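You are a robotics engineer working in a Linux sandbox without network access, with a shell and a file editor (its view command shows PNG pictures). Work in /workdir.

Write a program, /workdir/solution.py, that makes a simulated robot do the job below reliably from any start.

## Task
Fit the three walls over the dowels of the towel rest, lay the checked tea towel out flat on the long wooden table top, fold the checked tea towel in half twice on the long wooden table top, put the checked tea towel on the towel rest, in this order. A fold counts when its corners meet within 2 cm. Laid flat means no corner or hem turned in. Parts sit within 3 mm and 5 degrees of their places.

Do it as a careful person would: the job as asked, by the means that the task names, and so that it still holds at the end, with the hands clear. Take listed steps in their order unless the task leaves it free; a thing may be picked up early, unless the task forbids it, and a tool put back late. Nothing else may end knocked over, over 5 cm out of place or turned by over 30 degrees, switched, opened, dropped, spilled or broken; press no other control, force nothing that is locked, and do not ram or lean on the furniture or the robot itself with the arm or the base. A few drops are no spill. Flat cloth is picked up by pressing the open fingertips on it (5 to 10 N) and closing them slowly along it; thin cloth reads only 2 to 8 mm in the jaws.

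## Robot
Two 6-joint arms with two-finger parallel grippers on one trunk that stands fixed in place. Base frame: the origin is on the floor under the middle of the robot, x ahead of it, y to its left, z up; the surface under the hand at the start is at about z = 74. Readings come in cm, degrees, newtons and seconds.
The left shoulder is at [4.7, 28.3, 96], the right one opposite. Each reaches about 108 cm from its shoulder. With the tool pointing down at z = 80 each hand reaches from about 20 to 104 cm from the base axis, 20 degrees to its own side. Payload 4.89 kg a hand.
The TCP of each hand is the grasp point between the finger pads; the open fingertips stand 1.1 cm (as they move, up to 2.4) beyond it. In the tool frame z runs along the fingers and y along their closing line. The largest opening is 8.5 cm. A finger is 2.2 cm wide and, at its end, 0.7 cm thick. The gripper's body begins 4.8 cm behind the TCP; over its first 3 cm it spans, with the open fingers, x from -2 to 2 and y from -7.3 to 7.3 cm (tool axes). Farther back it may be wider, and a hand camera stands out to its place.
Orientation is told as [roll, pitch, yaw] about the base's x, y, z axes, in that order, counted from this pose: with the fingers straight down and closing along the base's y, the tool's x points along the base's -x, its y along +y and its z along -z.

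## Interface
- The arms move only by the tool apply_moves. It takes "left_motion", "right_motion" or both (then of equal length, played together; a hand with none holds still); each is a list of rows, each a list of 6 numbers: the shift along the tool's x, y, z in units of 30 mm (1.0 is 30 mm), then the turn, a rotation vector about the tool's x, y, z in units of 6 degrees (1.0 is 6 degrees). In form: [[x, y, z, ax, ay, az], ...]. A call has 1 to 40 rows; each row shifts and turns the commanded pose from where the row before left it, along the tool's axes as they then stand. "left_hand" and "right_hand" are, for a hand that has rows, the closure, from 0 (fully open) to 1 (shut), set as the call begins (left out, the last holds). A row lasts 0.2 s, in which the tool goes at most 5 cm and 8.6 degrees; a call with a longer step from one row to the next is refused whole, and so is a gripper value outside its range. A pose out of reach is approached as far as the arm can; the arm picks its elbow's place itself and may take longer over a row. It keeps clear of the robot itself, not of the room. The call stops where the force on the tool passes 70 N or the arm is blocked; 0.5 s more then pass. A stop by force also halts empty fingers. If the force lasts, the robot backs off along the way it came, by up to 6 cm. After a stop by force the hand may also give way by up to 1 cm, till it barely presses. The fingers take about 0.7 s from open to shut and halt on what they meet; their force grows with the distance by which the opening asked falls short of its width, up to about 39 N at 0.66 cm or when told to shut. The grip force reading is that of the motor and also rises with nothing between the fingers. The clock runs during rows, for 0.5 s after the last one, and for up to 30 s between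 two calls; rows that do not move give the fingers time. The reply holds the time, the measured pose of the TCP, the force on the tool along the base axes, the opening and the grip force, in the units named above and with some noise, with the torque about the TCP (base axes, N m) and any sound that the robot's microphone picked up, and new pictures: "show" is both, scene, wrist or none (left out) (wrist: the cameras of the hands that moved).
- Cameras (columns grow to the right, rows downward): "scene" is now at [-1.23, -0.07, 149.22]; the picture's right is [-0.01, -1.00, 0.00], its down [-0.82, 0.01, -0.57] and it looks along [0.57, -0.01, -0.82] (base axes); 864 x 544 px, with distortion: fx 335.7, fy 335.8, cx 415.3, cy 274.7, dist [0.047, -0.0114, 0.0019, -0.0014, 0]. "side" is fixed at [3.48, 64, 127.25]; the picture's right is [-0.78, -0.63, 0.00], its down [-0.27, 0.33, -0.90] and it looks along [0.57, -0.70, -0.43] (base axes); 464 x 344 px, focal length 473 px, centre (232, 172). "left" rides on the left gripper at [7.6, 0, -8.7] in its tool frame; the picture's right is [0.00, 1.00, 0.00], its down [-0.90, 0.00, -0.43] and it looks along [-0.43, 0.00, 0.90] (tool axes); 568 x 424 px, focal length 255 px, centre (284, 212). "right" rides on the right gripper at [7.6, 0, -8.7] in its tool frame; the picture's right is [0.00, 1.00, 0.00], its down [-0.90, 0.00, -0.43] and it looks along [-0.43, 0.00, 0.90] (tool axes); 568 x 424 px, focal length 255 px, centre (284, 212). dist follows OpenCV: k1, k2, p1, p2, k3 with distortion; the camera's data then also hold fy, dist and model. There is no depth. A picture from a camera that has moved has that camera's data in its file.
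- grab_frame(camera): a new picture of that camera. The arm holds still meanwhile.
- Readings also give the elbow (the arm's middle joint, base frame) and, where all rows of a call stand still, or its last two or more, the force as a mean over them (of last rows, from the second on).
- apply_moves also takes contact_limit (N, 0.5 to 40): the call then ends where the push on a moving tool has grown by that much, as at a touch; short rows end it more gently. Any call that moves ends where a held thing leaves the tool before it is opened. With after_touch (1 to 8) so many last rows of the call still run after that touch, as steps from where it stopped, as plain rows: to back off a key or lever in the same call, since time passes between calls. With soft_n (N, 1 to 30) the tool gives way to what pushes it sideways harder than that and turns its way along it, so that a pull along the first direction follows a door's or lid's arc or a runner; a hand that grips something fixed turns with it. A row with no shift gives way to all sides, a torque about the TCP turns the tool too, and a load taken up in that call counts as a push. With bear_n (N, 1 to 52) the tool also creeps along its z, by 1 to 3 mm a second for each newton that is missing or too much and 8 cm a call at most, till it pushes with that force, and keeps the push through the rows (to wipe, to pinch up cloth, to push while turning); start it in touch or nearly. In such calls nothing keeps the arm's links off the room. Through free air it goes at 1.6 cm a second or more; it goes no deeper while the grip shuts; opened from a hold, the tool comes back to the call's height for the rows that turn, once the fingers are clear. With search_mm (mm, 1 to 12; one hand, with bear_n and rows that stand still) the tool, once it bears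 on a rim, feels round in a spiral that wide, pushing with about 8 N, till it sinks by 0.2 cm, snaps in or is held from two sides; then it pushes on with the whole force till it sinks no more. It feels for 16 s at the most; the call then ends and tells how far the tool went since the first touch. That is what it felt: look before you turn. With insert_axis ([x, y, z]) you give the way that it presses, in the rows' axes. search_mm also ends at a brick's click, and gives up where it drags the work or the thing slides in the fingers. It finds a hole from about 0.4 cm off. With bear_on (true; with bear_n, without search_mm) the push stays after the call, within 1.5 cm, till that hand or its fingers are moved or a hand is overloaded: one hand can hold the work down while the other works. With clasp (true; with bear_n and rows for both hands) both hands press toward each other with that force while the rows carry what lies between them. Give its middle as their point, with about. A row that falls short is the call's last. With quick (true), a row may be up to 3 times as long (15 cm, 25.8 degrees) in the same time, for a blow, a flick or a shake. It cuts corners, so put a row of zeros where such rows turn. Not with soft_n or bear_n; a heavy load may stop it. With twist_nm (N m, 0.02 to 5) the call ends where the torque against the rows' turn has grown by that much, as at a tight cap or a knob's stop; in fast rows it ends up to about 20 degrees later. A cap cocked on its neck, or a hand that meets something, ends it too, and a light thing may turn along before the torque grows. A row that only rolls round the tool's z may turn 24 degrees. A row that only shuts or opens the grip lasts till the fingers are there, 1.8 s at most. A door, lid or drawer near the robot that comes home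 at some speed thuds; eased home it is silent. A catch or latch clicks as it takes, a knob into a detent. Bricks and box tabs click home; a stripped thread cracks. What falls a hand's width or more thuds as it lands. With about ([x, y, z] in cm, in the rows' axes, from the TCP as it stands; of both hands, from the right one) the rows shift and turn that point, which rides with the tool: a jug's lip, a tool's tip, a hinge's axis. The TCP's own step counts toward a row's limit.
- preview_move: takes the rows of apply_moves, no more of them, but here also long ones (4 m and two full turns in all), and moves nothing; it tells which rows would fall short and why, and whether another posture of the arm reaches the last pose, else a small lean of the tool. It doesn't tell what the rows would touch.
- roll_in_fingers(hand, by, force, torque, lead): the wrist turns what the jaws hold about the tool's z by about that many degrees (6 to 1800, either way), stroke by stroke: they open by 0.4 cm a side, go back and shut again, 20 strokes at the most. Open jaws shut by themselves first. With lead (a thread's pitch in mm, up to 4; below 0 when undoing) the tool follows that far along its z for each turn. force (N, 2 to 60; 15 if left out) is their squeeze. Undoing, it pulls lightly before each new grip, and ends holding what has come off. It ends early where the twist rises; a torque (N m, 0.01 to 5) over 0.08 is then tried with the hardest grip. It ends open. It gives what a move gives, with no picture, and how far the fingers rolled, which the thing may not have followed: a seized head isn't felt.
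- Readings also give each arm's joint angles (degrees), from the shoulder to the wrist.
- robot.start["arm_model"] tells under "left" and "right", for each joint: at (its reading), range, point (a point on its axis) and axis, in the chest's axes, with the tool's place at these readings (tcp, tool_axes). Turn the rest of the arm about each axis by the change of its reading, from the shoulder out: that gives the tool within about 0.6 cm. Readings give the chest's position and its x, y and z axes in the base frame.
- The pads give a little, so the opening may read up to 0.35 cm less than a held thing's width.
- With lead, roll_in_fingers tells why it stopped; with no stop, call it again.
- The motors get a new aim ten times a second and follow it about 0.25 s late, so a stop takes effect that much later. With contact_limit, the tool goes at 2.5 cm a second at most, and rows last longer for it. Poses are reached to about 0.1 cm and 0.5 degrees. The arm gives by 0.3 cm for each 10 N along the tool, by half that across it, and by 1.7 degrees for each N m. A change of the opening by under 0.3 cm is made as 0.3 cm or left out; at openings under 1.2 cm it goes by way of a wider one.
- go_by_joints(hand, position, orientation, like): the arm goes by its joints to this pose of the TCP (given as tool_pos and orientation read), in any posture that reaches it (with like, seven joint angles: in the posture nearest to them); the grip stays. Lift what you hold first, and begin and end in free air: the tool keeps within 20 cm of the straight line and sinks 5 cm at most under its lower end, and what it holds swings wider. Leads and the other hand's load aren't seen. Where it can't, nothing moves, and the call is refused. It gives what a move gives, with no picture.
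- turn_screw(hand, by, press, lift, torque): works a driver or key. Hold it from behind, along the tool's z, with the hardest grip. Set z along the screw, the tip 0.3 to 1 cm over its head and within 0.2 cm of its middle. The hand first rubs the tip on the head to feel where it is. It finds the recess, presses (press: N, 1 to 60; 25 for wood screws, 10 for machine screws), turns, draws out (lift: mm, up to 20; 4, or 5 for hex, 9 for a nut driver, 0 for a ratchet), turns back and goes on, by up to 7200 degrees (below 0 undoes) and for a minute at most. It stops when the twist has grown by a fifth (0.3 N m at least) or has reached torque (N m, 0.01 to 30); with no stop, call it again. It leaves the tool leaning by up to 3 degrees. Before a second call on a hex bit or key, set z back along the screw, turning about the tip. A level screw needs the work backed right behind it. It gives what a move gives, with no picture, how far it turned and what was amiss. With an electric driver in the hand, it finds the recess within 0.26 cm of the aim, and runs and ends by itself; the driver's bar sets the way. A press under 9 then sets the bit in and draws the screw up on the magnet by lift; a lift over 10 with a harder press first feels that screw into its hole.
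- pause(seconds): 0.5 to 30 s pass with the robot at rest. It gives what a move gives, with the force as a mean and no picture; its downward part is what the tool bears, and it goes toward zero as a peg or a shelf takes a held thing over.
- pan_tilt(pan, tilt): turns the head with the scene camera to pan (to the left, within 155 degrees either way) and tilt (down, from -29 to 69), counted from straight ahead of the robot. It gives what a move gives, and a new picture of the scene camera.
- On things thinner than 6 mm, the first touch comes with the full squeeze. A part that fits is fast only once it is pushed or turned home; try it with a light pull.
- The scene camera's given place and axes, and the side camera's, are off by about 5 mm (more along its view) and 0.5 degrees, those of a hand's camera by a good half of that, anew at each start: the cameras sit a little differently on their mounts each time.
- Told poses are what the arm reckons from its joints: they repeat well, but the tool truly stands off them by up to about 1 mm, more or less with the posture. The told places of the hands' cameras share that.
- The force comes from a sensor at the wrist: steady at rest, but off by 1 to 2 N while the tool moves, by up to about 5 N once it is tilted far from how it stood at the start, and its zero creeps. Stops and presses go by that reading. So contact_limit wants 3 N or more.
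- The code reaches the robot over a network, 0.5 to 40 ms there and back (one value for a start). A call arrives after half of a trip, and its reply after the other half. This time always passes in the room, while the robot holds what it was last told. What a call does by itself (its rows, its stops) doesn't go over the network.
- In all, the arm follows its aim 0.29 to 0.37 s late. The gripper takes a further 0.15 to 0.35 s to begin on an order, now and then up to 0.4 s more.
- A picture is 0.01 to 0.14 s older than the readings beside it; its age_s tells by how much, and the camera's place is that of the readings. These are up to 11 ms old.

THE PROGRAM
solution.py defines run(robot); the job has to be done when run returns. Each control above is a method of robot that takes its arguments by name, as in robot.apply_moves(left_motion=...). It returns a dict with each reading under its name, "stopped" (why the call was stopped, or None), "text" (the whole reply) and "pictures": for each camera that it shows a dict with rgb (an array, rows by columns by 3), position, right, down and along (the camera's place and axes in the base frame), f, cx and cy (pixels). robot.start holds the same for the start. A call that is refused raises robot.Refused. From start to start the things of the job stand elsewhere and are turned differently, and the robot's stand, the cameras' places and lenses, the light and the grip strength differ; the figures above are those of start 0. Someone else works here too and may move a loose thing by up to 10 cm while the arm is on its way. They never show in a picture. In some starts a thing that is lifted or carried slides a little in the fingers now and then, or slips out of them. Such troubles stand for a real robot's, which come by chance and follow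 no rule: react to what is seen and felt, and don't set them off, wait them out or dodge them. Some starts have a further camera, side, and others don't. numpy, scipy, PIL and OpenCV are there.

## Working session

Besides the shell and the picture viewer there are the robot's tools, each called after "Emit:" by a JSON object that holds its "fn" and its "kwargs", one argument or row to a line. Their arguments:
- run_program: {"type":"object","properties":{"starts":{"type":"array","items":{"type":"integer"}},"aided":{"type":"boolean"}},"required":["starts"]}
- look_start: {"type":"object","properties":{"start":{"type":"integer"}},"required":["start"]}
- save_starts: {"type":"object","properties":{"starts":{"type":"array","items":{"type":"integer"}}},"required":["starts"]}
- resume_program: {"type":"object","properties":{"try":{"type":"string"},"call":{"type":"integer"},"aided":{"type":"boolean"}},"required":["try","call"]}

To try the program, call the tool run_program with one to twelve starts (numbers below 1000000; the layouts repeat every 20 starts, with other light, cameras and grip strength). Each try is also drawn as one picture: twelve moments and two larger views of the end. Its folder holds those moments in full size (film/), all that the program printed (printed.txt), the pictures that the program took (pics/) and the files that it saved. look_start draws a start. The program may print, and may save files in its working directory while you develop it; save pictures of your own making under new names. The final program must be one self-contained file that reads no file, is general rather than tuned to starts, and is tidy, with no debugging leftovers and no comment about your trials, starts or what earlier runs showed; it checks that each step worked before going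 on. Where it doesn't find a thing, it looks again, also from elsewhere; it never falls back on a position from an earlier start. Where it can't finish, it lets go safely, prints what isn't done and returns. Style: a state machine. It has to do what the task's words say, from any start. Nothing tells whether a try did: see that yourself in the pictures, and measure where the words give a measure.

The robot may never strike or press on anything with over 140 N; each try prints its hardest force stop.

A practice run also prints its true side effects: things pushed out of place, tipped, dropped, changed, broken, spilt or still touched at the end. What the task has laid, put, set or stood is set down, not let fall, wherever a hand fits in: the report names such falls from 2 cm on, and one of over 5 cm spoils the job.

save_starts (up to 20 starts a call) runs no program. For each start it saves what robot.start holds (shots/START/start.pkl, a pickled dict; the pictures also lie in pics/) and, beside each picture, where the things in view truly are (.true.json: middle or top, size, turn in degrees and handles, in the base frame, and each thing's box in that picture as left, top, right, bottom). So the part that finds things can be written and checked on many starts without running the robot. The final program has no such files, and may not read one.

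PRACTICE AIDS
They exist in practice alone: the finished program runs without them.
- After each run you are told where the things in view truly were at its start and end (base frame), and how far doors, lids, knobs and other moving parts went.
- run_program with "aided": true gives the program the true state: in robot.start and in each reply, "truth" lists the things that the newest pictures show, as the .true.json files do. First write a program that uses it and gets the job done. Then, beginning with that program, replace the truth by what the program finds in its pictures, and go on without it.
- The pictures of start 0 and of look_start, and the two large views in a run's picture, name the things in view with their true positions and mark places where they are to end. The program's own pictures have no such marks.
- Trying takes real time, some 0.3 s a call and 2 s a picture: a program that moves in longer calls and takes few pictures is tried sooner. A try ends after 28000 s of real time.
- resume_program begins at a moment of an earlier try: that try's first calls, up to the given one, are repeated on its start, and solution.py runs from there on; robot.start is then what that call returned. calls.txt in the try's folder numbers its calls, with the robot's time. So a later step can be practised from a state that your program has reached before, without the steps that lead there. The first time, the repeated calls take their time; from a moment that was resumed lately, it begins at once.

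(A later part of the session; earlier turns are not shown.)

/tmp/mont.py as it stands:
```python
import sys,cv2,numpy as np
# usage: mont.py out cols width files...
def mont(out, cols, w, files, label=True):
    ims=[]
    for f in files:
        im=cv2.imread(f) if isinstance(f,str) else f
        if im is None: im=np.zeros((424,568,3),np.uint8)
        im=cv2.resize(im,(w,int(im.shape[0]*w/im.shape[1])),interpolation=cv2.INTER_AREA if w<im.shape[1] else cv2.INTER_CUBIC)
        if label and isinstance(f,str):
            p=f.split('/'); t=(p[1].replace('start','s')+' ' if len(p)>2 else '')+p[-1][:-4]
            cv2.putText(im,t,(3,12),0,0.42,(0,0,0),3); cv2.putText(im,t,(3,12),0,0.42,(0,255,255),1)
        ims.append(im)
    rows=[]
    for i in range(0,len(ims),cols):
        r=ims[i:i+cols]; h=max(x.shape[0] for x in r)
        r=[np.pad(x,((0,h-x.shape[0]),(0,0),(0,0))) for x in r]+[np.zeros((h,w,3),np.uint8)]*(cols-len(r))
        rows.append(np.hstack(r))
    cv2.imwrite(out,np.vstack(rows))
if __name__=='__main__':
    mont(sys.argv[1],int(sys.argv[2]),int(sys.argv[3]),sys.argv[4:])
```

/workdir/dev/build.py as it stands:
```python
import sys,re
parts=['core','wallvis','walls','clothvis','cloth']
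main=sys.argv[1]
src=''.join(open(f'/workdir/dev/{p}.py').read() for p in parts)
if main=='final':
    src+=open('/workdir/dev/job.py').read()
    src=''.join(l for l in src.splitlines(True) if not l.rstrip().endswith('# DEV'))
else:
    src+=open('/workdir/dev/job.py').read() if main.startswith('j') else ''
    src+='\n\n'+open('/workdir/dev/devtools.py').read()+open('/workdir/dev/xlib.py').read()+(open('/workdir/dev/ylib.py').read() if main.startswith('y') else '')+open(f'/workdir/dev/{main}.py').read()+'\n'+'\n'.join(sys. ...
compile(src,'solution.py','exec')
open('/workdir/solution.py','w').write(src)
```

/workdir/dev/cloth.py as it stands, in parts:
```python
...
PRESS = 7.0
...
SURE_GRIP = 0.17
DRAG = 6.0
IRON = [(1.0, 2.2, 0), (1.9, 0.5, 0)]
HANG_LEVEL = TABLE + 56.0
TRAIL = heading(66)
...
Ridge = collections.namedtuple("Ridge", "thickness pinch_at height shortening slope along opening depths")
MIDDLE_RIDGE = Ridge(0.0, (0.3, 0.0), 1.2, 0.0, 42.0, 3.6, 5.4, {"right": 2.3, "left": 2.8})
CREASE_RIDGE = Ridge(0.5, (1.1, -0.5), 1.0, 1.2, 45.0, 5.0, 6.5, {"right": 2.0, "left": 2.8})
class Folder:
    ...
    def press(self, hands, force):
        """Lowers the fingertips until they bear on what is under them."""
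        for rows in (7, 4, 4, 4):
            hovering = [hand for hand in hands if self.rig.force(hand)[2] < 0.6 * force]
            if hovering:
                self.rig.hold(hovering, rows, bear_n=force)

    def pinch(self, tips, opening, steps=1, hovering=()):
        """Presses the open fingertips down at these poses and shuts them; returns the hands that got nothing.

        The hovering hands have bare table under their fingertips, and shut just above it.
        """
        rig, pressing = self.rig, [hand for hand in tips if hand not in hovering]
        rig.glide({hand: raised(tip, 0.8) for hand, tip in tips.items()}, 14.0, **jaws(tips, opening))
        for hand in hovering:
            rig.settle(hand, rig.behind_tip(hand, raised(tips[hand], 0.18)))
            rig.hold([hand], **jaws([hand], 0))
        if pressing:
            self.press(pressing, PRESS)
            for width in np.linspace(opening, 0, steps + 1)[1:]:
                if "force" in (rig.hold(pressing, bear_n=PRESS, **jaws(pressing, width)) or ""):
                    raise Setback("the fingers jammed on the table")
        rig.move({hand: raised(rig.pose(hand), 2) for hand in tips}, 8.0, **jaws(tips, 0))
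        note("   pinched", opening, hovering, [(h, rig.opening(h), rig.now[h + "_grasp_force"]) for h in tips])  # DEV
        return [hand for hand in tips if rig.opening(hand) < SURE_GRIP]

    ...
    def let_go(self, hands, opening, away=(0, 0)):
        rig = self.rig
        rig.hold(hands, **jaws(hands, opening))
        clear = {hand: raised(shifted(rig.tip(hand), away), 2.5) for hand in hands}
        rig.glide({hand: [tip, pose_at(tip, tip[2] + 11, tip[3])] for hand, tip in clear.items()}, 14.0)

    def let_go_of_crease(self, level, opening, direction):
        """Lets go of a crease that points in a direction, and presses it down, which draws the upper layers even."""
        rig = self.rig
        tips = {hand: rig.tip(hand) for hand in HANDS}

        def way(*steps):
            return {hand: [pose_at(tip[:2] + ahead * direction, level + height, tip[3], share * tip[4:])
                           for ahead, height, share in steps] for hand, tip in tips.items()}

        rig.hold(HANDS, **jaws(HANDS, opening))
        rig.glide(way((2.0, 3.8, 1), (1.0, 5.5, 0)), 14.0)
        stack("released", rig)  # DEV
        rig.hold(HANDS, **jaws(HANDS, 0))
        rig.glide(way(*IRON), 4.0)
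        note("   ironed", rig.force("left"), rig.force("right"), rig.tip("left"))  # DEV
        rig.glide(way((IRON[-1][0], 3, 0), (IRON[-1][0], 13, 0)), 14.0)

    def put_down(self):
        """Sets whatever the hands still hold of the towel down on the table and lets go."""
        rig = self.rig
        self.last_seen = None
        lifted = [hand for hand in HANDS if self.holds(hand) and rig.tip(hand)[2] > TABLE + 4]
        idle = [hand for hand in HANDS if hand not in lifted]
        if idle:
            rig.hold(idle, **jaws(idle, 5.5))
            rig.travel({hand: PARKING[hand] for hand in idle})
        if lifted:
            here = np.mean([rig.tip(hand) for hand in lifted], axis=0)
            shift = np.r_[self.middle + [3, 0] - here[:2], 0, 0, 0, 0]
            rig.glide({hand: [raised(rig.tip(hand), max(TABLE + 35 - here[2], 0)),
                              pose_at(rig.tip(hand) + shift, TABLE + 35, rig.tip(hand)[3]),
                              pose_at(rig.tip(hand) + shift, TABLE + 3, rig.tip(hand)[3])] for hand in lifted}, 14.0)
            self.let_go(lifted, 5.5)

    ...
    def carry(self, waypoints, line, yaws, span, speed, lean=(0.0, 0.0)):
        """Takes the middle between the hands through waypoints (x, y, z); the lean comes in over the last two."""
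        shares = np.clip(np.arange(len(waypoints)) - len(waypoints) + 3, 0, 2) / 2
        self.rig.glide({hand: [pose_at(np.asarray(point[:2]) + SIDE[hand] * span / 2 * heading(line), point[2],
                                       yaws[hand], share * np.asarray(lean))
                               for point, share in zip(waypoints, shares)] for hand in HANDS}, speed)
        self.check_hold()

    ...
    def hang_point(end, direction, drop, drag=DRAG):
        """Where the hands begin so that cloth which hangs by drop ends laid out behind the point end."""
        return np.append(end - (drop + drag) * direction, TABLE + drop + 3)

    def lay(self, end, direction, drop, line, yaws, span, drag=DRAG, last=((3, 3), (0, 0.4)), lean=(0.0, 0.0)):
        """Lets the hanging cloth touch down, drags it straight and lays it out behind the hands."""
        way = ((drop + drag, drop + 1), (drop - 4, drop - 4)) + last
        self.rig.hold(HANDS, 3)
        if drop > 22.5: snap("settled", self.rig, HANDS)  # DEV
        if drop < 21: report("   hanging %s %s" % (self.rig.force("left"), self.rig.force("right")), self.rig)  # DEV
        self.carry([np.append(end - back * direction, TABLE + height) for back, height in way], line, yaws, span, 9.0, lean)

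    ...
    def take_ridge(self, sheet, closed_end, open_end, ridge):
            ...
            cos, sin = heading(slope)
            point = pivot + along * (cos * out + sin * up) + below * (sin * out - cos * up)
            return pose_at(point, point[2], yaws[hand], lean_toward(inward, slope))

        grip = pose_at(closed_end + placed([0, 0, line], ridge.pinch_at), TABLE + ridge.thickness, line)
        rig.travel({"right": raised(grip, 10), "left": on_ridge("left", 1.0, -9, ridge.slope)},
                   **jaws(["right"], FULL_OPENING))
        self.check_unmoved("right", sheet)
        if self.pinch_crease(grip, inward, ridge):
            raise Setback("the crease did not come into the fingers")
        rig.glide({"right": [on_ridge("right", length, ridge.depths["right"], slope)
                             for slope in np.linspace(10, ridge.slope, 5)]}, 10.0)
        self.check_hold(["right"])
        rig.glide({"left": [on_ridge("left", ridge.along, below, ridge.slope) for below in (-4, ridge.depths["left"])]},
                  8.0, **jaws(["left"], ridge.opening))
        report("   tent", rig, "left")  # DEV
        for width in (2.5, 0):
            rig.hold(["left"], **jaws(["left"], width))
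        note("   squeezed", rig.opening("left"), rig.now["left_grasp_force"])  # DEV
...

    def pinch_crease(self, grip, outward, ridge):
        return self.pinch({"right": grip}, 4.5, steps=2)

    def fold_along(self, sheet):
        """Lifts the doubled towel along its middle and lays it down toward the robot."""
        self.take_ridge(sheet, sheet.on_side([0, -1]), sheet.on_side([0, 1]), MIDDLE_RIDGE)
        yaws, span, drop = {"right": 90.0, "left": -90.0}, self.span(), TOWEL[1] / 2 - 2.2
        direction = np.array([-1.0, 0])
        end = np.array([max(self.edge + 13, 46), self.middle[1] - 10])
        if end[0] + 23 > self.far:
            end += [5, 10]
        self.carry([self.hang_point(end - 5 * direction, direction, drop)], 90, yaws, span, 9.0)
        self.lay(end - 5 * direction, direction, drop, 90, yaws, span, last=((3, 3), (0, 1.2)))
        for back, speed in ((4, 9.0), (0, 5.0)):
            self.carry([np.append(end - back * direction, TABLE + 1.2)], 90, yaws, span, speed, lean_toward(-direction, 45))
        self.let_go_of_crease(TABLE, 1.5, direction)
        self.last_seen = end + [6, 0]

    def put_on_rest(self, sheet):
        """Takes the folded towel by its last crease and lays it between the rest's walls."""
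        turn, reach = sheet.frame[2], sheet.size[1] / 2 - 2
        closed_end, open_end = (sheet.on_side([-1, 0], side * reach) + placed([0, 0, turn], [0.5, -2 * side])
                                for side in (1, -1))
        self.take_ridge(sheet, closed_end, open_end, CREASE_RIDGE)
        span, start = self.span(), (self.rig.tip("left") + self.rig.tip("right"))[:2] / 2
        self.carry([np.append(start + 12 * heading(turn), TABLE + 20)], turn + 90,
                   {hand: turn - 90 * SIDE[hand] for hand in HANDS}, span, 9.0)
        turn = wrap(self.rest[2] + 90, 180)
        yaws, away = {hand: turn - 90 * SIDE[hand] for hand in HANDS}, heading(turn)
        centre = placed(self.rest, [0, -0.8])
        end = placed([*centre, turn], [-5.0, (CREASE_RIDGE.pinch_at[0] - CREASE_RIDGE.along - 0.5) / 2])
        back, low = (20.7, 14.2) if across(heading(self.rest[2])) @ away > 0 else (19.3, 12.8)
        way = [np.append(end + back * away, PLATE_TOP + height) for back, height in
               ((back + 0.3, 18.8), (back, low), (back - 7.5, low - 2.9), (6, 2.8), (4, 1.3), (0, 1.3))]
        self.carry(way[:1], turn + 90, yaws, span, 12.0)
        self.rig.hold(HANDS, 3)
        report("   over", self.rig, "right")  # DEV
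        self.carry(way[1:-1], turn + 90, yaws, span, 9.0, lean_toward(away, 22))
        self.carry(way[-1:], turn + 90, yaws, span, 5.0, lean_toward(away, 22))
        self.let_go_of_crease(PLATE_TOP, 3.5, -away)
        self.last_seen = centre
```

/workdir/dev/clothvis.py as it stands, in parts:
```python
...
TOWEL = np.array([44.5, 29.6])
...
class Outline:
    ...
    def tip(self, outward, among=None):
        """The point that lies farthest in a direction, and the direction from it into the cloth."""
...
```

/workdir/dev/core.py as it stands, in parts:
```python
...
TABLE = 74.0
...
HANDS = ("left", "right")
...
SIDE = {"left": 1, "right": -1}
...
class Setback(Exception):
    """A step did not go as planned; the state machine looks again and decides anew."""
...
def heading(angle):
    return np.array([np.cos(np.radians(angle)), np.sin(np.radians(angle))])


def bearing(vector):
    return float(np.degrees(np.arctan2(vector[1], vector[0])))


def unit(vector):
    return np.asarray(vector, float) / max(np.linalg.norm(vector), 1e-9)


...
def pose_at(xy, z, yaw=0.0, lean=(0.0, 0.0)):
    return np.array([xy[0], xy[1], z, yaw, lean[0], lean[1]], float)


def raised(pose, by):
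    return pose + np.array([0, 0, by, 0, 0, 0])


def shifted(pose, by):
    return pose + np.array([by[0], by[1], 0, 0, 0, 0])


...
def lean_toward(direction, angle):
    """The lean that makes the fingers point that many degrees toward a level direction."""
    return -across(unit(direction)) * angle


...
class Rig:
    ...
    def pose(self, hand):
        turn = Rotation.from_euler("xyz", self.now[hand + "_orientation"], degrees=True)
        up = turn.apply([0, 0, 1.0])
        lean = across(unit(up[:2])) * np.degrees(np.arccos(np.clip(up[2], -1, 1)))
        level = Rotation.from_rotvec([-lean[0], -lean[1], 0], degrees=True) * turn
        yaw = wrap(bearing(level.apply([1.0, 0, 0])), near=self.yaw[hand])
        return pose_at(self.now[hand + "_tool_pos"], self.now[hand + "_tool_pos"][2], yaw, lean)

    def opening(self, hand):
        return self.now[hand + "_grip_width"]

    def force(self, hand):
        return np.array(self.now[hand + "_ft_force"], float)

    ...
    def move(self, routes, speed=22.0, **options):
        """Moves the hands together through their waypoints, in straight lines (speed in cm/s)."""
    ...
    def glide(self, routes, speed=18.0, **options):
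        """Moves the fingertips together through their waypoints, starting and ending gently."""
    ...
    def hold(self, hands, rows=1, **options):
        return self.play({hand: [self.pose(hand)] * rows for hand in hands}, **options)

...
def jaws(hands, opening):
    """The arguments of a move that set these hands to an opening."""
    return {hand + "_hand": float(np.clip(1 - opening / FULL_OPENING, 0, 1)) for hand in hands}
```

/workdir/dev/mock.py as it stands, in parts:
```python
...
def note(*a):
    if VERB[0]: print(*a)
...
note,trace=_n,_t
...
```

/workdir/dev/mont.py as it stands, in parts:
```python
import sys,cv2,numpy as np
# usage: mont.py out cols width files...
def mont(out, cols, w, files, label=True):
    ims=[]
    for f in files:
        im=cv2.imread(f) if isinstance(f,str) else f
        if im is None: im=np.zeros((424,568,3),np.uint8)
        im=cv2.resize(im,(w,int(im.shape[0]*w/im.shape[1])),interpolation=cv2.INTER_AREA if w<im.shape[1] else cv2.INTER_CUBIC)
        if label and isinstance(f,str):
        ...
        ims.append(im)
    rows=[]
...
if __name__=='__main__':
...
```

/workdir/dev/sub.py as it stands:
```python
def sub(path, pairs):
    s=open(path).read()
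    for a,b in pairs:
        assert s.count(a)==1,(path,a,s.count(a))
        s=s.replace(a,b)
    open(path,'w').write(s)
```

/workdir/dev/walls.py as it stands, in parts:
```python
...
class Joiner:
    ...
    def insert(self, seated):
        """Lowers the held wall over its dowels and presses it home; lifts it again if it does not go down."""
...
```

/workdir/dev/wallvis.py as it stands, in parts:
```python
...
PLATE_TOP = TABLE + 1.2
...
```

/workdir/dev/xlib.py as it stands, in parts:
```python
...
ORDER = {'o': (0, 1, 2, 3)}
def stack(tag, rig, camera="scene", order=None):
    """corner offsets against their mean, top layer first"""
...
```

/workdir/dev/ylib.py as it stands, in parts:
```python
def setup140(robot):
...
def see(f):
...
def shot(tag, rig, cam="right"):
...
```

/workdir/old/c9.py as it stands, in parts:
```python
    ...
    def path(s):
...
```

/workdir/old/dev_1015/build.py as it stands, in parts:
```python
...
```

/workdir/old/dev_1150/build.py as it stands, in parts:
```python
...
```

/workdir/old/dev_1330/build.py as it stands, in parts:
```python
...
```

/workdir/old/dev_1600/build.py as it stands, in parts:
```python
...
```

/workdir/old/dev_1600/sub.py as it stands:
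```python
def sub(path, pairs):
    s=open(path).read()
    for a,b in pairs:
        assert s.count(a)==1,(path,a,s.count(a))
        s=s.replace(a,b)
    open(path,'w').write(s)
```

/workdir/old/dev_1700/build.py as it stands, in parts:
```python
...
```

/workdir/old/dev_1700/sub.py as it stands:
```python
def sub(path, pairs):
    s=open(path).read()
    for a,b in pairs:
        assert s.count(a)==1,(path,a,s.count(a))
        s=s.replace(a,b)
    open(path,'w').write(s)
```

```bash
cd /workdir && python3 dev/folds.py 042 043 044 045 046 047 2>&1 | cut -c1-220 | head -50; tail -32 runs/049_start140/trace.txt | cut -c1-260
```

```text
042_start41 flat z [0.1 0.1 0.5 0.1] top 74.60 open 1.00
042_start42 flat z [0.3 0.1 0.8 0.1] top 75.00 open 0.98
     half  [([-0.6, 0.0, -0.5], [0.3, 0.8]), ([0.9, 0.5, 0.1], [0.2, 0.1])] top 75.60 ['0.29', '0.29']
     along dx [ 2.  -0.7 -1.  -0.2] dy [-1.  -0.2  0.9  0.1] z [0.1 0.1 0.5 1.1] max3 3.6 max2 3.6 top 76.50 ['0.29', '0.33']
042_start46 flat z [0.5 0.1 0.1 0.1] top 74.60 open 1.00
     half  [([-0.4, 0.7, 0.1], [0.5, 0.4]), ([0.5, -0.4, -0.6], [0.1, 0.7])] top 75.40 ['0.28', '0.28']
     along dx [-1.   0.5  0.4  0. ] dy [ 0.6 -0.4 -0.2  0.2] z [0.1 0.1 0.5 0.7] max3 1.8 max2 1.8 top 76.50 ['0.24', '0.40']
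042_start59 flat z [0.1 0.2 0.1 0.3] top 74.60 open 1.00
     half  [([0.1, -0.4, -0.2], [0.1, 0.3]), ([0.0, 0.5, 0.3], [0.8, 0.5])] top 75.50 ['0.23', '0.28']
042_start59 flat z [0.1 0.1 0.6 0.1] top 74.60 open 1.00
     half  [([0.6, -0.3, -0.1], [0.2, 0.3]), ([-0.7, 0.7, 0.2], [0.3, 0.1])] top 75.40 ['0.28', '0.23']
503.4 apply_moves [24, 24] {} l [65.29  2.51 77.08 -0.4  -0.2  -0.1 ] F[0.5 0.2 1.6] w0.27 g12 r [37.95  2.52 77.1   0.1  -0.1  -0.2 ] F[-0.7  1.1  1.5] w0.27 g11  
505.3 apply_moves [1, 1] {'left_hand': 0.6470588235294117, 'right_hand': 0.6470588235294117} l [65.29  2.51 77.07 -0.4  -0.2  -0.1 ] F[0.4 0.  1.3] w2.97 g0 r [37.96  2.51 77.05  0.1  -0.1  -0.2 ] F[-0.4  1.3  1.7] w2.97 g0  
507.4 apply_moves [7, 7] {} l [65.29  0.96 90.54 -0.4  -0.2  -0.1 ] F[-0.2 -0.1  0.9] w2.97 g0 r [37.98  1.02 90.56  0.1   0.2   0.1 ] F[-0.4  0.3  0.9] w2.97 g0  
510.4 apply_moves [12] {'right_hand': 0.0} r [ 41.92 -32.   108.49  -0.3   -0.1    0.  ] F[ 0.  -0.2  1.2] w8.48 g0  
513.1 apply_moves [10] {'left_hand': 0.0} l [ 51.72  11.48 117.46   0.1    0.1    0.4 ] F[ 0.7 -0.3  0.4] w8.53 g0  
517.7 apply_moves [19, 19] {'right_hand': 0.0} l [ 51.88  29.43  84.38 -90.25 -41.9   -0.15] F[-0.4  2.   1.4] w8.53 g0 r [51.6   1.64 86.4  90.   -0.1   0.1 ] F[0.  0.3 1.4] w8.48 g0  
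519.6 apply_moves [6] {'right_hand': 0.47058823529411764} r [51.67  0.56 77.23 90.   -0.1   0.1 ] F[-0.2  0.5  1.2] w4.48 g0  
521.6 apply_moves [7] {'bear_n': 7.0} r [51.66  0.55 76.5  90.   -0.1   0.1 ] F[0.  0.1 2. ] w4.48 g0  
523.1 apply_moves [4] {'bear_n': 7.0} r [51.68  0.55 76.34 90.   -0.    0.  ] F[-1.1 -0.9  6.3] w4.51 g0  
525.7 apply_moves [1] {'bear_n': 7.0, 'right_hand': 0.6470588235294117} r [51.75  0.54 76.51 90.1   0.3  -0.1 ] F[ 0.  -1.2  8.5] w2.89 g0  
527.3 apply_moves [1] {'bear_n': 7.0, 'right_hand': 0.8352941176470589} r [51.73  0.57 76.59 90.2   0.2  -0.1 ] F[-0.9  1.6  5.9] w1.08 g1  
528.9 apply_moves [1] {'right_hand': 0.6941176470588235} r [51.71  0.55 76.9  90.2   0.2  -0.1 ] F[-0.3  0.3  1.1] w2.59 g0  
530.0 apply_moves [2] {} r [51.68  2.23 76.87 90.2   0.2  -0.1 ] F[-0.5  0.   1.9] w2.59 g0  
531.5 apply_moves [1] {'right_hand': 1.0} r [51.68  2.23 76.87 90.2   0.2  -0.1 ] F[-0.2 -0.1  2. ] w0.35 g45  
532.5 apply_moves [2] {'right_hand': 1.0} r [51.68  2.22 78.92 90.2   0.2  -0.1 ] F[ 0.  -0.2  0.9] w0.35 g45  
535.2 apply_moves [10] {} r [ 51.68   6.85  89.5   90.26 -42.1   -0.11] F[1.5 0.2 1.2] w0.35 g45  
537.9 apply_moves [10] {'left_hand': 0.3647058823529411} l [ 51.7   19.61  77.38 -90.05 -42.2    0.36] F[-0.4  1.9  0.9] w5.43 g0  
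543.6 apply_moves [1] {'left_hand': 0.7058823529411764} l [ 51.7   19.62  77.37 -89.95 -42.2    0.29] F[0.  1.9 0.8] w2.51 g0  
545.9 apply_moves [1] {'left_hand': 1.0} l [ 51.7   19.63  77.4  -89.95 -42.2    0.29] F[-0.2  1.8  1.4] w0.41 g44  
548.3 apply_moves [9, 9] {} l [ 51.63  18.9   89.08 -89.7    0.1   -0.1 ] F[ 0.4 -0.3 -0.4] w0.41 g45 r [51.7   1.25 89.63 89.8  -0.1   0.1 ] F[-0.3  0.9  0.7] w0.35 g45  
551.6 apply_moves [13, 13] {} l [ 69.6   20.54  91.89 -90.1    0.1   -0.1 ] F[0.2 1.1 0. ] w0.41 g45 r [69.58  3.02 92.02 90.3   0.2  -0.3 ] F[-0.8  0.4  1.2] w0.35 g45  
552.9 apply_moves [3, 3] {} l [ 69.58  20.53  91.9  -90.1    0.1   -0.1 ] F[0.2 1.1 0.2] w0.41 g45 r [69.57  3.03 92.03 90.3   0.2  -0.4 ] F[-0.6  0.7  1.6] w0.35 g45  
556.8 apply_moves [16, 16] {} l [ 51.07  20.68  77.71 -90.1    0.1   -0.3 ] F[ 1.5 -0.4  2.1] w0.41 g45 r [51.    2.91 77.78 89.8  -0.2   0.  ] F[1.2 1.1 3.5] w0.41 g45  
559.3 apply_moves [9, 9] {} l [ 48.26  20.63  76.88 -90.2   -0.16 -44.5 ] F[-0.8  0.1 -0.1] w0.41 g45 r [ 48.32   2.98  76.85  90.1    0.08 -44.4 ] F[0.5 0.1 3. ] w0.35 g45  
561.3 apply_moves [7, 7] {} l [ 44.31  20.65  76.84 -89.66   0.16 -45.2 ] F[-0.3 -0.6  0.2] w0.41 g44 r [ 44.28   2.99  76.87  90.28   0.   -45.4 ] F[0.8 0.2 2.4] w0.35 g46  
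562.6 apply_moves [1, 1] {'left_hand': 0.8235294117647058, 'right_hand': 0.8235294117647058} l [ 44.32  20.65  76.84 -89.7    0.24 -45.2 ] F[-0.4 -0.4  0.3] w1.49 g0 r [ 44.28   2.99  76.86  90.28   0.   -45.4 ] F[0.6 0.1 2.3] w1.43 g0  
565.3 apply_moves [10, 10] {} l [ 44.97  20.65  81.95 -89.6   -0.1   -0.1 ] F[0.2 0.6 0.6] w1.49 g0 r [44.99  3.03 81.93 90.1   0.2  -0.1 ] F[-0.4  0.   1.5] w1.43 g0  
566.6 apply_moves [1, 1] {'left_hand': 1.0, 'right_hand': 1.0} l [ 44.96  20.65  81.95 -89.6   -0.1   -0.1 ] F[0.2 0.7 0.8] w0.00 g36 r [44.99  3.04 81.93 90.1   0.2   0.  ] F[-0.4 -0.1  1.5] w0.00 g36  
569.1 apply_moves [9, 9] {} l [ 44.16  20.61  76.86 -89.6   -0.1   -0.1 ] F[ 1.2 -0.2  1.1] w0.00 g36 r [44.1   2.95 76.79 90.1   0.2   0.  ] F[0.4 0.1 1.9] w0.00 g36  
571.1 apply_moves [7, 7] {} l [ 44.12  20.71  89.38 -90.1   -0.1    0.2 ] F[ 0.6 -0.4  0.5] w0.00 g36 r [44.11  3.03 89.44 90.6  -0.3  -0.  ] F[0.4 0.5 1.5] w0.00 g36  
575.2 apply_moves [17] {'right_hand': 0.0} r [ 41.94 -31.97 108.33  -0.2    0.2    0.2 ] F[0.2 0.6 1. ] w8.53 g0  
579.3 apply_moves [17] {'left_hand': 0.0} l [ 52.    11.8  117.38   0.3   -0.1   -0.2 ] F[0.3 0.5 0.2] w8.48 g0  
```

```bash
cd /workdir && python3 dev/folds.py 042,043,044,045,046,047,048,049 2>&1 | grep -E "along|_rest" | cut -c1-220; cat > dev/y2.py <<'EOF'
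FIXL = np.array([0.01, -0.31, 0.13, 0.04, -0.29, -0.22])
FIXR = np.array([0.02, -0.1, 0.08, 0.11, 0.28, -0.1])
ORDER["o"] = (1, 0, 3, 2)
G = dict(along=3.0, depth=2.3, opening=5.0, shut=0.0, pats=True, put=False)
def pat(rig, f, spots, level=TABLE, force=7.0):
    base = {h: rig.tip(h) for h in HANDS}
    rig.hold(HANDS, **jaws(HANDS, 0))
    for spot in spots:
        rig.glide({h: [pose_at(spot[h], level + z, base[h][3]) for z in (3.5, 1.2)] for h in HANDS}, 12.0)
        f.press(HANDS, force); rig.hold(HANDS, 4, bear_n=force)
        note("   pat", rig.force("left"), rig.tip("left"))
        rig.move({h: raised(rig.pose(h), 4) for h in HANDS}, 10.0)
        stack("patted", rig)
def run(robot):
    rig, f = setup140(robot); self = f
    try:
        closed_end, open_end = np.array([51.67, 1.26]), np.array([51.7, 23.05])
        ridge = MIDDLE_RIDGE._replace(along=G["along"], opening=G["opening"], depths={"right": 2.3, "left": G["depth"]})
        inward, line = unit(closed_end - open_end), bearing(open_end - closed_end)
        yaws = {"right": line, "left": line - 180}
        pivot = np.append(open_end + 0.5 * inward, TABLE + ridge.height)
        length = np.linalg.norm(closed_end - open_end) - 0.5 - ridge.shortening
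        def on_ridge(hand, along, below, slope):
            out, up = np.append(inward, 0), np.array([0, 0, 1.0])
            cos, sin = heading(slope)
            point = pivot + along * (cos * out + sin * up) + below * (sin * out - cos * up)
            return pose_at(point, point[2], yaws[hand], lean_toward(inward, slope))
        stack("tent", rig); shot("tent", rig, "left")
        rig.glide({"left": [on_ridge("left", ridge.along, below, ridge.slope) for below in (-4, ridge.depths["left"])]}, 8.0, **jaws(["left"], ridge.opening))
        shot("in", rig, "left")
        for width in (2.5, G["shut"]):
            rig.hold(["left"], **jaws(["left"], width))
        stack("shut", rig); shot("shut", rig, "left")
        rig.glide({hand: [raised(on_ridge(hand, along, ridge.depths[hand], slope), length * (heading(ridge.slope)[1] - heading(slope)[1]))
                          for slope in np.linspace(ridge.slope, 0, 6)[1:]] for hand, along in (("right", length), ("left", ridge.along))}, 10.0)
        yaws, span, drop = {"right": 90.0, "left": -90.0}, self.span(), TOWEL[1] / 2 - 2.2
        direction = np.array([-1.0, 0]); end = np.array([46, self.middle[1] - 10])
        self.carry([self.hang_point(end - 5 * direction, direction, drop)], 90, yaws, span, 9.0)
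        self.lay(end - 5 * direction, direction, drop, 90, yaws, span, last=((3, 3), (0, 1.2)))
        stack("laid", rig)
        for back, speed in ((4, 9.0), (0, 5.0)):
            self.carry([np.append(end - back * direction, TABLE + 1.2)], 90, yaws, span, speed, lean_toward(-direction, 45))
            stack("leant%d" % back, rig)
        at = {h: rig.tip(h)[:2] for h in HANDS}
        self.let_go(HANDS, 1.5, 2.0 * direction)
        stack("free", rig)
        if G["pats"]:
            pat(rig, f, [{h: at[h] + [x, y * SIDE[h]] for h in HANDS} for x, y in ((-0.3, 2.0), (-1.3, 0))])
        self.last_seen = end + [6, 0]
        s = see(f)
        if G["put"]:
            note("PUT"); f.put_on_rest(s); s = see(f); stack("end", rig)
    except Setback as e:
        note("SETBACK", e)
EOF
python3 dev/build.py y2 && cat dev/mocky.py && python3 dev/mocky.py 2>&1 | tail -12
```

```text
     along dx [ 2.  -0.7 -1.  -0.2] dy [-1.  -0.2  0.9  0.1] z [0.1 0.1 0.5 1.1] max3 3.6 max2 3.6 top 76.50 ['0.29', '0.33']
     along dx [-1.   0.5  0.4  0. ] dy [ 0.6 -0.4 -0.2  0.2] z [0.1 0.1 0.5 0.7] max3 1.8 max2 1.8 top 76.50 ['0.24', '0.40']
     along dx [ 0.4 -1.1  0.4  0.2] dy [ 0.1  0.2 -0.4  0.1] z [0.1 0.1 0.8 1.2] max3 1.8 max2 1.6 top 75.70 ['0.53', '0.42']
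     _rest dx [-0.7 -1.   1.   0.5] dy [-1.7  1.3  0.   0.3] z [1.3 1.3 1.8 2.4] max3 3.0 max2 3.0 top 77.20 ['0.34', '0.34']
     along dx [ 0.5 -0.4  0.4 -0.5] dy [-0.2  0.2  0.2 -0.2] z [0.4 0.4 0.5 2. ] max3 1.9 max2 1.0 top 76.00 ['0.32', '0.38']
     _rest dx [ 0.5 -0.2  0.5 -0.9] dy [-0.1  0.5  0.1 -0.5] z [1.6 1.6 1.7 3.5] max3 2.4 max2 1.5 top 77.50 ['0.51', '0.45']
     along dx [-0.8  0.3  0.6 -0. ] dy [-0.2 -0.1  0.1  0.2] z [0.1 0.2 0.6 0.9] max3 1.5 max2 1.4 top 76.20 ['0.23', '0.57']
     _rest dx [-0.5  0.5  1.  -1. ] dy [ 0.9  0.6  0.1 -1.6] z [1.3 1.4 1.8 2.9] max3 3.0 max2 2.6 top 79.80 ['0.21', '0.31']
     along dx [ 1.1 -3.1  1.   0.9] dy [-0.2  0.6 -0.1 -0.4] z [0.1 0.1 0.6 0.8] max3 4.4 max2 4.4 top 77.00 ['0.24', '0.41']
     _rest dx [ 0.9 -1.9  1.4 -0.3] dy [ 0.6  0.8 -0.2 -1.1] z [1.3 1.3 2.  2.2] max3 3.5 max2 3.4 top 78.40 ['0.19', '0.32']
     along dx [ 0.2 -1.4  1.1  0.1] dy [ 0.2  0.1 -0.2 -0.1] z [0.1 0.1 0.2 0.4] max3 2.5 max2 2.5 top 76.00 ['0.45', '0.38']
     _rest dx [-0.9  0.3  0.7 -0.1] dy [ 0.1  0.2 -0.3  0.1] z [1.3 1.4 1.6 1.7] max3 1.7 max2 1.6 top 76.90 ['0.38', '0.35']
"""runs the built solution.py on the mock, with a painted towel that follows the steps"""
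import sys; sys.argv=sys.argv[:1]
exec(open('/workdir/dev/mock.py').read().split("if __name__")[0])
G={}; exec(compile(open('/workdir/solution.py').read(),'solution.py','exec'),G)
m=Mock(0); m.start['truth']=[]; m.poly=rect((52,20),(29,44),2); m.poly[1:3,1]+=1; m.gridturn=2
F=G['Folder']
for name,poly in (('fold_across',rect((52,12),(29.4,22),2)),('fold_along',rect((53,12),(15,22),2)),('put_on_rest',rect((59,-20),(15,22),2))):
    def wrap_(fn,poly):
        def g(self,s): fn(self,s); m.poly=poly
        return g
    setattr(F,name,wrap_(getattr(F,name),poly))
G['run'](m); print(open('/tmp/mock/log.txt').read()[-1800:])
[   0|  0.0] tent no truth
[   0|  5.9] shut no truth
[   1| 15.7] SETBACK the towel slipped out of the fingers
```

Emit:
{"fn": "resume_program", "kwargs": {
  "try": "049_start140",
  "call": 302,
  "aided": true
}}

```text
start 140: the program ran to its end; ended at 588 s after 37 calls; force stops 0; side effects: none; picture: runs/050_start140/film.png
truly, at the start (base frame, cm): towel rest middle [59.5, -20.5, 75.5], turned -85.0 degrees; long wall middle [42.9, -20.7, 75.8], turned -92.0 degrees; short wall middle [38.6, -25.6, 75.8], turned -88.0 degrees; short wall middle [32.8, -13.7, 75.8], turned -99.0 degrees; checked tea towel middle [58.2, 27.0, 76.5], its own corners [[62.2, 36.5, 76.3], [50.5, 26.9, 75.8], [50.6, 21.5, 77.7], [67.2, 25.4, 74.1]], 21% lying open; long wooden table top top [64.0, 10.0, 74.0], turned 90.0 degrees; towel rest top [58.6, -20.6, 75.2], turned -85.0 degrees; descaler box middle [54.5, -48.0, 75.4], turned 0.0 degrees; glove box middle [41.0, -48.0, 75.3], turned 0.0 degrees; scourer box middle [51.5, -56.5, 75.9], turned 0.0 degrees; sponge box middle [64.0, -55.5, 75.8], turned -90.0 degrees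; dish soap box middle [39.0, -56.5, 75.5], turned 0.0 degrees; towel rest leaflet middle [86.9, -10.6, 87.3], turned -89.0 degrees
truly, at the end (base frame, cm): towel rest middle [59.5, -20.5, 75.5], turned -85.0 degrees; long wall middle [70.6, -19.4, 77.0], turned -85.0 degrees; short wall middle [57.3, -5.8, 77.0], turned 5.0 degrees; short wall middle [60.1, -35.3, 77.0], turned 5.0 degrees; checked tea towel middle [52.0, 12.7, 74.4], its own corners [[59.2, 23.3, 74.1], [57.9, 23.5, 74.1], [58.8, 23.3, 75.0], [59.5, 23.3, 74.8]], 28% lying open; long wooden table top top [64.0, 10.0, 74.0], turned 90.0 degrees; towel rest top [58.7, -20.6, 75.2], turned -85.0 degrees; glove box middle [41.0, -48.0, 75.3], turned 0.0 degrees; descaler box middle [54.5, -48.0, 75.4], turned 0.0 degrees; dish soap box middle [39.0, -56.5, 75.5], turned 0.0 degrees; scourer box middle [51.5, -56.5, 75.9], turned 0.0 degrees
```

```bash
cd /workdir && d=$(ls -d runs/* | tail -1) && cut -c1-230 $d/log.txt && ls $d
```

```text
[ 357|  0.0] tent       mean [51.7 14.5 74.5] dx [-12.9 -13.2  13.   13.1] dy [ 0.4 -0.1 -0.1 -0.2] z [74.5 74.4 74.3 74.8] MAX 26.3 top 89.90 w 8.53 0.35
[ 403|541.7] shut       mean [51.9 15.2 74.5] dx [-11.6 -11.9  11.8  11.7] dy [ 0.4 -0.2 -0.2 -0.1] z [74.4 74.4 74.4 74.7] MAX 23.7 top 89.80 w 0.41 0.35
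[ 478|548.8]    hanging [0.4 0.5 1.1] [-0.5 -0.1  1. ] [[67.2, 23.3, 76.7], [67.4, 23.5, 77.3], [70.2, 23.4, 76.9], [68.3, 23.3, 76.2]] 0.07 91.60 gaps [0.7, 2.0, 1.2, 2.8, 3.0, 1.4]
[ 523|552.7] laid       mean [63.4 23.3 74.5] dx [-1.5 -0.2  0.8  0.8] dy [ 0.2  0.  -0.1 -0.2] z [74.1 74.1 74.6 75.1] MAX 2.4 top 77.40 w 0.41 0.41
[ 554|555.3] leant4     mean [62.7 23.4 74.5] dx [-1.   0.2  0.6  0.2] dy [ 0.1 -0.1  0.   0. ] z [74.1 74.1 74.8 74.9] MAX 1.7 top 76.50 w 0.41 0.35
[ 577|557.2] leant0     mean [58.8 23.4 74.5] dx [-1.   0.2  0.5  0.1] dy [ 0.1 -0.1 -0.1  0. ] z [74.1 74.1 74.8 74.9] MAX 1.7 top 76.50 w 0.41 0.35
[ 603|561.2] free       mean [58.9 23.3 74.5] dx [-1.   0.3  0.6  0.2] dy [ 0.2 -0.  -0.  -0. ] z [74.1 74.1 74.8 74.9] MAX 1.8 top 75.70 w 1.49 1.43
[ 652|570.0]    pat [-0.4  1.1  6.8] [ 45.78  22.83  74.44 -89.8    0.    -0.3 ]
[ 659|571.0] patted     mean [58.9 23.3 74.5] dx [-1.   0.3  0.6  0. ] dy [ 0.2 -0.  -0.  -0.1] z [74.1 74.1 74.8 75. ] MAX 1.8 top 75.90 w 0.00 0.00
[ 696|577.6]    pat [-0.7  0.5  7. ] [ 44.76  20.86  74.32 -89.7    0.2   -0.1 ]
[ 705|578.7] patted     mean [58.8 23.3 74.5] dx [-0.9  0.4  0.7 -0. ] dy [ 0.2 -0.  -0.  -0. ] z [74.1 74.1 74.8 75. ] MAX 1.8 top 76.10 w 0.00 0.00
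[ 724|587.6]    seen [[59.2, 23.3, 74.1], [57.9, 23.5, 74.1], [58.8, 23.3, 75.0], [59.5, 23.3, 74.8]] 0.28 76.10 gaps [1.3, 0.7, 0.8, 1.3, 1.0, 1.8]
[ 724|587.6] sheet [15.35 22.22] dent 0.64 skew 0.04
calls.txt
film
film.png
log.txt
pics
printed.txt
sk_001_tent.png
sk_002_in.png
sk_003_shut.png
sk_004_survey.png
solution.py
trace.txt
```

```bash
cd /workdir
python3 - <<'EOF'
import sys; sys.path.insert(0,'/workdir/dev')
from sub import sub
sub('/workdir/dev/y2.py',[("G = dict(along=3.0, depth=2.3, opening=5.0, shut=0.0, pats=True, put=False)","G = dict(along=3.0, depth=2.3, opening=5.0, shut=0.0, pats=False, put=True, lean=60, height=2.4, x=50)"),
("end = np.array([46, self","end = np.array([G['x'], self"),
("last=((3, 3), (0, 1.2)))\n        stack(\"laid\", rig)","last=((3, 3), (0, G['height'])))"),
("TABLE + 1.2)], 90, yaws, span, speed, lean_toward(-direction, 45))","TABLE + G['height'])], 90, yaws, span, speed, lean_toward(-direction, G['lean']))"),
("        stack(\"tent\", rig); shot(\"tent\", rig, \"left\")\n",""),
("        shot(\"in\", rig, \"left\")\n",""),
("        stack(\"shut\", rig); shot(\"shut\", rig, \"left\")\n",""),
("self.let_go(HANDS, 1.5, 2.0 * direction)","self.let_go(HANDS, 1.5, 3.0 * direction)"),
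])
s=open('/workdir/dev/cloth.py').read()
a=s.index("    def let_go_of_crease"); b=s.index("    def put_down")
s=s[:a]+s[b:]
s=s.replace("IRON = [(1.0, 2.2, 0), (1.9, 0.5, 0)]\n","")
open('/workdir/dev/cloth.py','w').write(s)
EOF
grep -n "let_go(" old/dev_1700/cloth.py
```

```text
170:    def let_go(self, hands, opening, away=(0, 0)):
191:            self.let_go(lifted, 5.5)
264:        self.let_go(["left"], 5.5)
286:        self.let_go(HANDS, 5.5)
303:        self.let_go(HANDS, 5.5)
334:        self.let_go(HANDS, 2.0, -2.5 * direction)
393:        self.let_go(HANDS, 3.0, 1.5 * direction)
444:        self.let_go(HANDS, 1.5, 2.5 * direction)
468:        self.let_go(HANDS, 3.5, -1.5 * away)
```

```bash
cd /workdir && python3 - <<'EOF'
import sys; sys.path.insert(0,'/workdir/dev')
from sub import sub
sub('/workdir/dev/cloth.py',[("self.let_go_of_crease(TABLE, 1.5, direction)","self.let_go(HANDS, 1.5, 2.5 * direction)"),
("self.let_go_of_crease(PLATE_TOP, 3.5, -away)","self.let_go(HANDS, 3.5, -1.5 * away)")])
EOF
python3 dev/mont.py v/a.png 3 500 runs/050_start140/sk_001_tent.png runs/050_start140/sk_002_in.png runs/050_start140/sk_003_shut.png; ls old; grep -n "on_ridge\|ridge" old/*/c16.py dev/c16.py 2>/dev/null | head -20
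```

```text
c1.py
c10.py
c11.py
c12.py
c12b.py
c13.py
c14.py
c15.py
c16.py
c17.py
c2.py
c3.py
c4.py
c5.py
c6.py
c7.py
c8.py
c9.py
cam0.py
core0.py
cx.py
cy.py
dev_0945
dev_1015
dev_1150
dev_1330
dev_1600
dev_1700
e1.py
e2.py
e3.py
lib0.py
p1.py
t1.py
t2.py
t3.py
walls0.py
```

View /workdir/v/a.png

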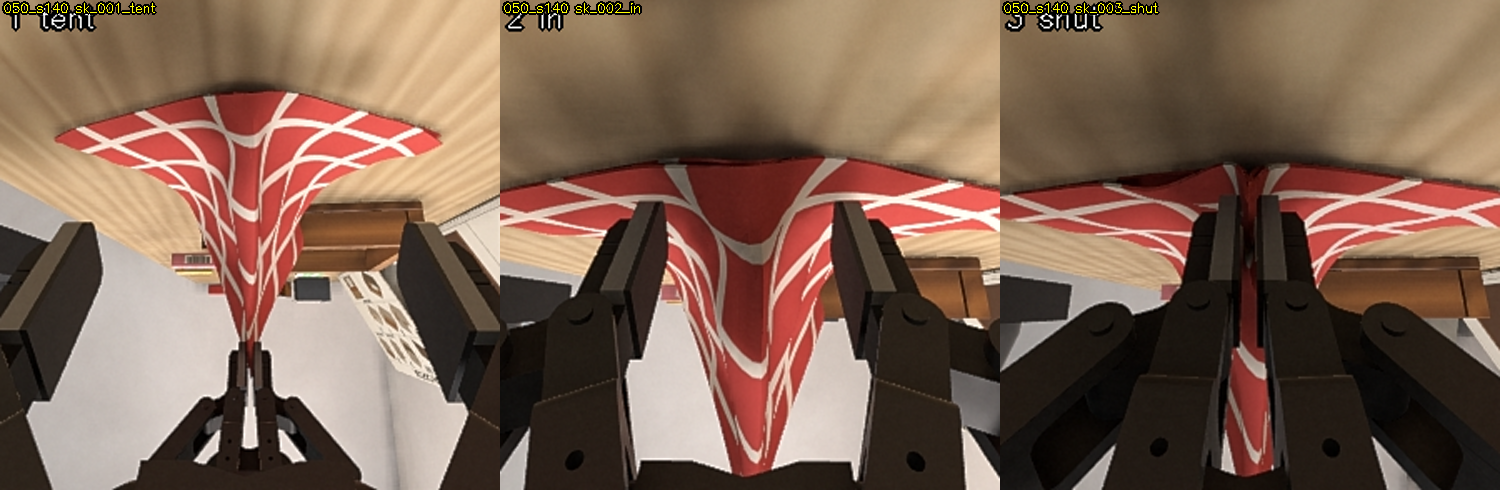

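```bash
cd /workdir && python3 - <<'EOF'
import sys; sys.path.insert(0,'/workdir/dev')
from sub import sub
sub('/workdir/dev/cloth.py',[
('''        if self.pinch_crease(grip, inward, ridge):
            raise Setback("the crease did not come into the fingers")
''','''        if ridge is MIDDLE_RIDGE:
            self.pinch_both_layers(grip)
        elif self.pinch({"right": grip}, 4.5, steps=2):
            raise Setback("the crease did not come into the fingers")
'''),
('''    def pinch_crease(self, grip, outward, ridge):
        return self.pinch({"right": grip}, 4.5, steps=2)
''','''    def pinch_both_layers(self, grip):
        """Humps a crease at its very edge, where its layers cannot part, and shuts on the hump at the grip."""
        rig, hands, inward = self.rig, ["right"], heading(grip[3])
        for outside in (1.7, 1.3, 0.9):
            edge = shifted(grip, -outside * inward)
            rig.glide({"right": [raised(edge, 2), raised(edge, 0.8)]}, 14.0, **jaws(hands, 4.5))
            self.press(hands, PRESS)
            for width in (3.0, 1.4):
                self.squeeze(hands, width)
            rig.move({"right": raised(rig.pose("right"), 0.6)}, 5.0, **jaws(hands, 2.6))
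            rig.move({"right": shifted(rig.pose("right"), outside * inward)}, 5.0)
            rig.hold(hands, **jaws(hands, 0))
            rig.move({"right": raised(rig.pose("right"), 2)}, 8.0)
            note("   pinched", [("right", rig.opening("right"), rig.now["right_grasp_force"])])  # DEV
            if rig.opening("right") > SURE_GRIP:
                return
        raise Setback("the crease did not come into the fingers")
'''),
('''                if "force" in (rig.hold(pressing, bear_n=PRESS, **jaws(pressing, width)) or ""):
                    raise Setback("the fingers jammed on the table")
''','''                self.squeeze(pressing, width)
'''),
('''    def pinch(self, tips,''','''    def squeeze(self, hands, width):
        """Closes the fingers to a width while they bear on the cloth."""
        if "force" in (self.rig.hold(hands, bear_n=PRESS, **jaws(hands, width)) or ""):
            raise Setback("the fingers jammed on the table")

    def pinch(self, tips,'''),
('MIDDLE_RIDGE = Ridge(0.0, (0.3, 0.0), 1.2, 0.0, 42.0, 3.6, 5.4, {"right": 2.3, "left": 2.8})','MIDDLE_RIDGE = Ridge(0.0, (1.0, 0.0), 1.2, 0.0, 42.0, 3.0, 5.0, {"right": 2.3, "left": 2.3})'),
('''        self.carry(way[-1:], turn + 90, yaws, span, 5.0, lean_toward(away, 22))
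''','''        stack("down", self.rig, "right")  # DEV
        self.carry(way[-1:], turn + 90, yaws, span, 5.0, lean_toward(away, 22))
        stack("dragged", self.rig, "right")  # DEV
'''),
])
EOF
python3 dev/build.py y2
```

```text
(no output)
```

Emit:
{"fn": "resume_program", "kwargs": {
  "try": "049_start140",
  "call": 302,
  "aided": true
}}

```text
start 140: the program ran to its end; ended at 560 s after 14 calls; force stops 0; side effects: tea towel is still touched; picture: runs/051_start140/film.png
truly, at the start (base frame, cm): towel rest middle [59.5, -20.5, 75.5], turned -85.0 degrees; long wall middle [42.9, -20.7, 75.8], turned -92.0 degrees; short wall middle [38.6, -25.6, 75.8], turned -88.0 degrees; short wall middle [32.8, -13.7, 75.8], turned -99.0 degrees; checked tea towel middle [58.2, 27.0, 76.5], its own corners [[62.2, 36.5, 76.3], [50.5, 26.9, 75.8], [50.6, 21.5, 77.7], [67.2, 25.4, 74.1]], 21% lying open; long wooden table top top [64.0, 10.0, 74.0], turned 90.0 degrees; towel rest top [58.6, -20.6, 75.2], turned -85.0 degrees; descaler box middle [54.5, -48.0, 75.4], turned 0.0 degrees; glove box middle [41.0, -48.0, 75.3], turned 0.0 degrees; scourer box middle [51.5, -56.5, 75.9], turned 0.0 degrees; sponge box middle [64.0, -55.5, 75.8], turned -90.0 degrees; dish soap box middle [39.0, -56.5, 75.5], turned 0.0 degrees; towel rest leaflet middle [86.9, -10.6, 87.3], turned -89.0 degrees
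truly, at the end (base frame, cm): towel rest middle [59.5, -20.5, 75.5], turned -85.0 degrees; long wall middle [70.6, -19.4, 77.0], turned -85.0 degrees; short wall middle [57.3, -5.8, 77.0], turned 5.0 degrees; short wall middle [60.1, -35.3, 77.0], turned 5.0 degrees; checked tea towel middle [55.8, 12.8, 74.5], its own corners [[62.8, 23.4, 74.1], [61.7, 23.6, 74.1], [62.7, 23.4, 75.2], [63.4, 23.3, 74.7]], 26% lying open; long wooden table top top [64.0, 10.0, 74.0], turned 90.0 degrees; towel rest leaflet middle [86.9, -10.6, 87.3], turned -89.0 degrees
```

```bash
cd /workdir && d=$(ls -d runs/* | tail -1) && cut -c1-230 $d/log.txt && ls $d
```

```text
[ 135|549.0]    hanging [0.7 0.1 0.6] [-0.7  0.5  1.2] [[71.3, 23.3, 76.8], [71.5, 23.5, 77.5], [74.1, 23.4, 76.9], [72.4, 23.3, 76.2]] 0.06 91.70 gaps [0.8, 1.8, 1.3, 2.7, 2.8, 1.6]
[ 202|555.8] leant4     mean [66.4 23.4 74.5] dx [-1.1  0.1  0.9  0.2] dy [ 0.2 -0.1 -0.1 -0.1] z [74.1 74.1 74.7 75.2] MAX 2.1 top 77.40 w 0.41 0.35
[ 227|557.7] leant0     mean [62.6 23.4 74.5] dx [-1.   0.1  0.7  0. ] dy [ 0.2  0.  -0.1 -0.1] z [74.1 74.1 74.7 75.2] MAX 1.8 top 77.40 w 0.41 0.35
[ 240|559.9]    short left [ 47.75  20.96  77.79 -90.04  -0.17 -59.9 ] [ 47.04  20.93  92.34 -90.04   0.     0.  ]
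[ 240|559.9] SETBACK the left hand's move ended early: out of reach
calls.txt
film
film.png
log.txt
pics
printed.txt
solution.py
trace.txt
```

```bash
cd /workdir && sed -n '303,345p' runs/050_start140/calls.txt | tr '\n' ';'; cat > dev/y3.py <<'EOF'
FIXL = np.array([0.01, -0.31, 0.13, 0.04, -0.29, -0.22])
FIXR = np.array([0.02, -0.1, 0.08, 0.11, 0.28, -0.1])
ORDER["o"] = (1, 0, 3, 2)
def run(robot):
    rig, f = setup140(robot); f.last_seen = np.array([52., 12.])
    try:
        s = see(f)
        note("PUT"); f.put_on_rest(s); s = see(f); stack("end", rig, "right")
    except Setback as e:
        note("SETBACK", e)
EOF
python3 dev/build.py y3
```

```text
303 535.2 s grab_frame;304 535.3 s grab_frame;305 538.0 s apply_moves;306 538.0 s grab_frame;307 539.4 s apply_moves;308 541.7 s apply_moves;309 541.7 s grab_frame;310 541.7 s grab_frame;311 544.2 s apply_moves;312 547.5 s apply_moves;313 548.8 s apply_moves;314 548.8 s grab_frame;315 552.7 s apply_moves;316 552.7 s grab_frame;317 555.3 s apply_moves;318 555.3 s grab_frame;319 557.2 s apply_moves;320 557.2 s grab_frame;321 558.5 s apply_moves;322 561.2 s apply_moves;323 561.2 s grab_frame;324 562.7 s apply_moves;325 565.0 s apply_moves;326 567.0 s apply_moves;327 568.5 s apply_moves;328 570.0 s apply_moves;329 571.0 s apply_moves;330 571.1 s grab_frame;331 572.6 s apply_moves;332 574.6 s apply_moves;333 576.1 s apply_moves;334 577.6 s apply_moves;335 578.7 s apply_moves;336 578.7 s grab_frame;337 583.2 s apply_moves;338 587.6 s apply_moves;339 587.7 s grab_frame;
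```

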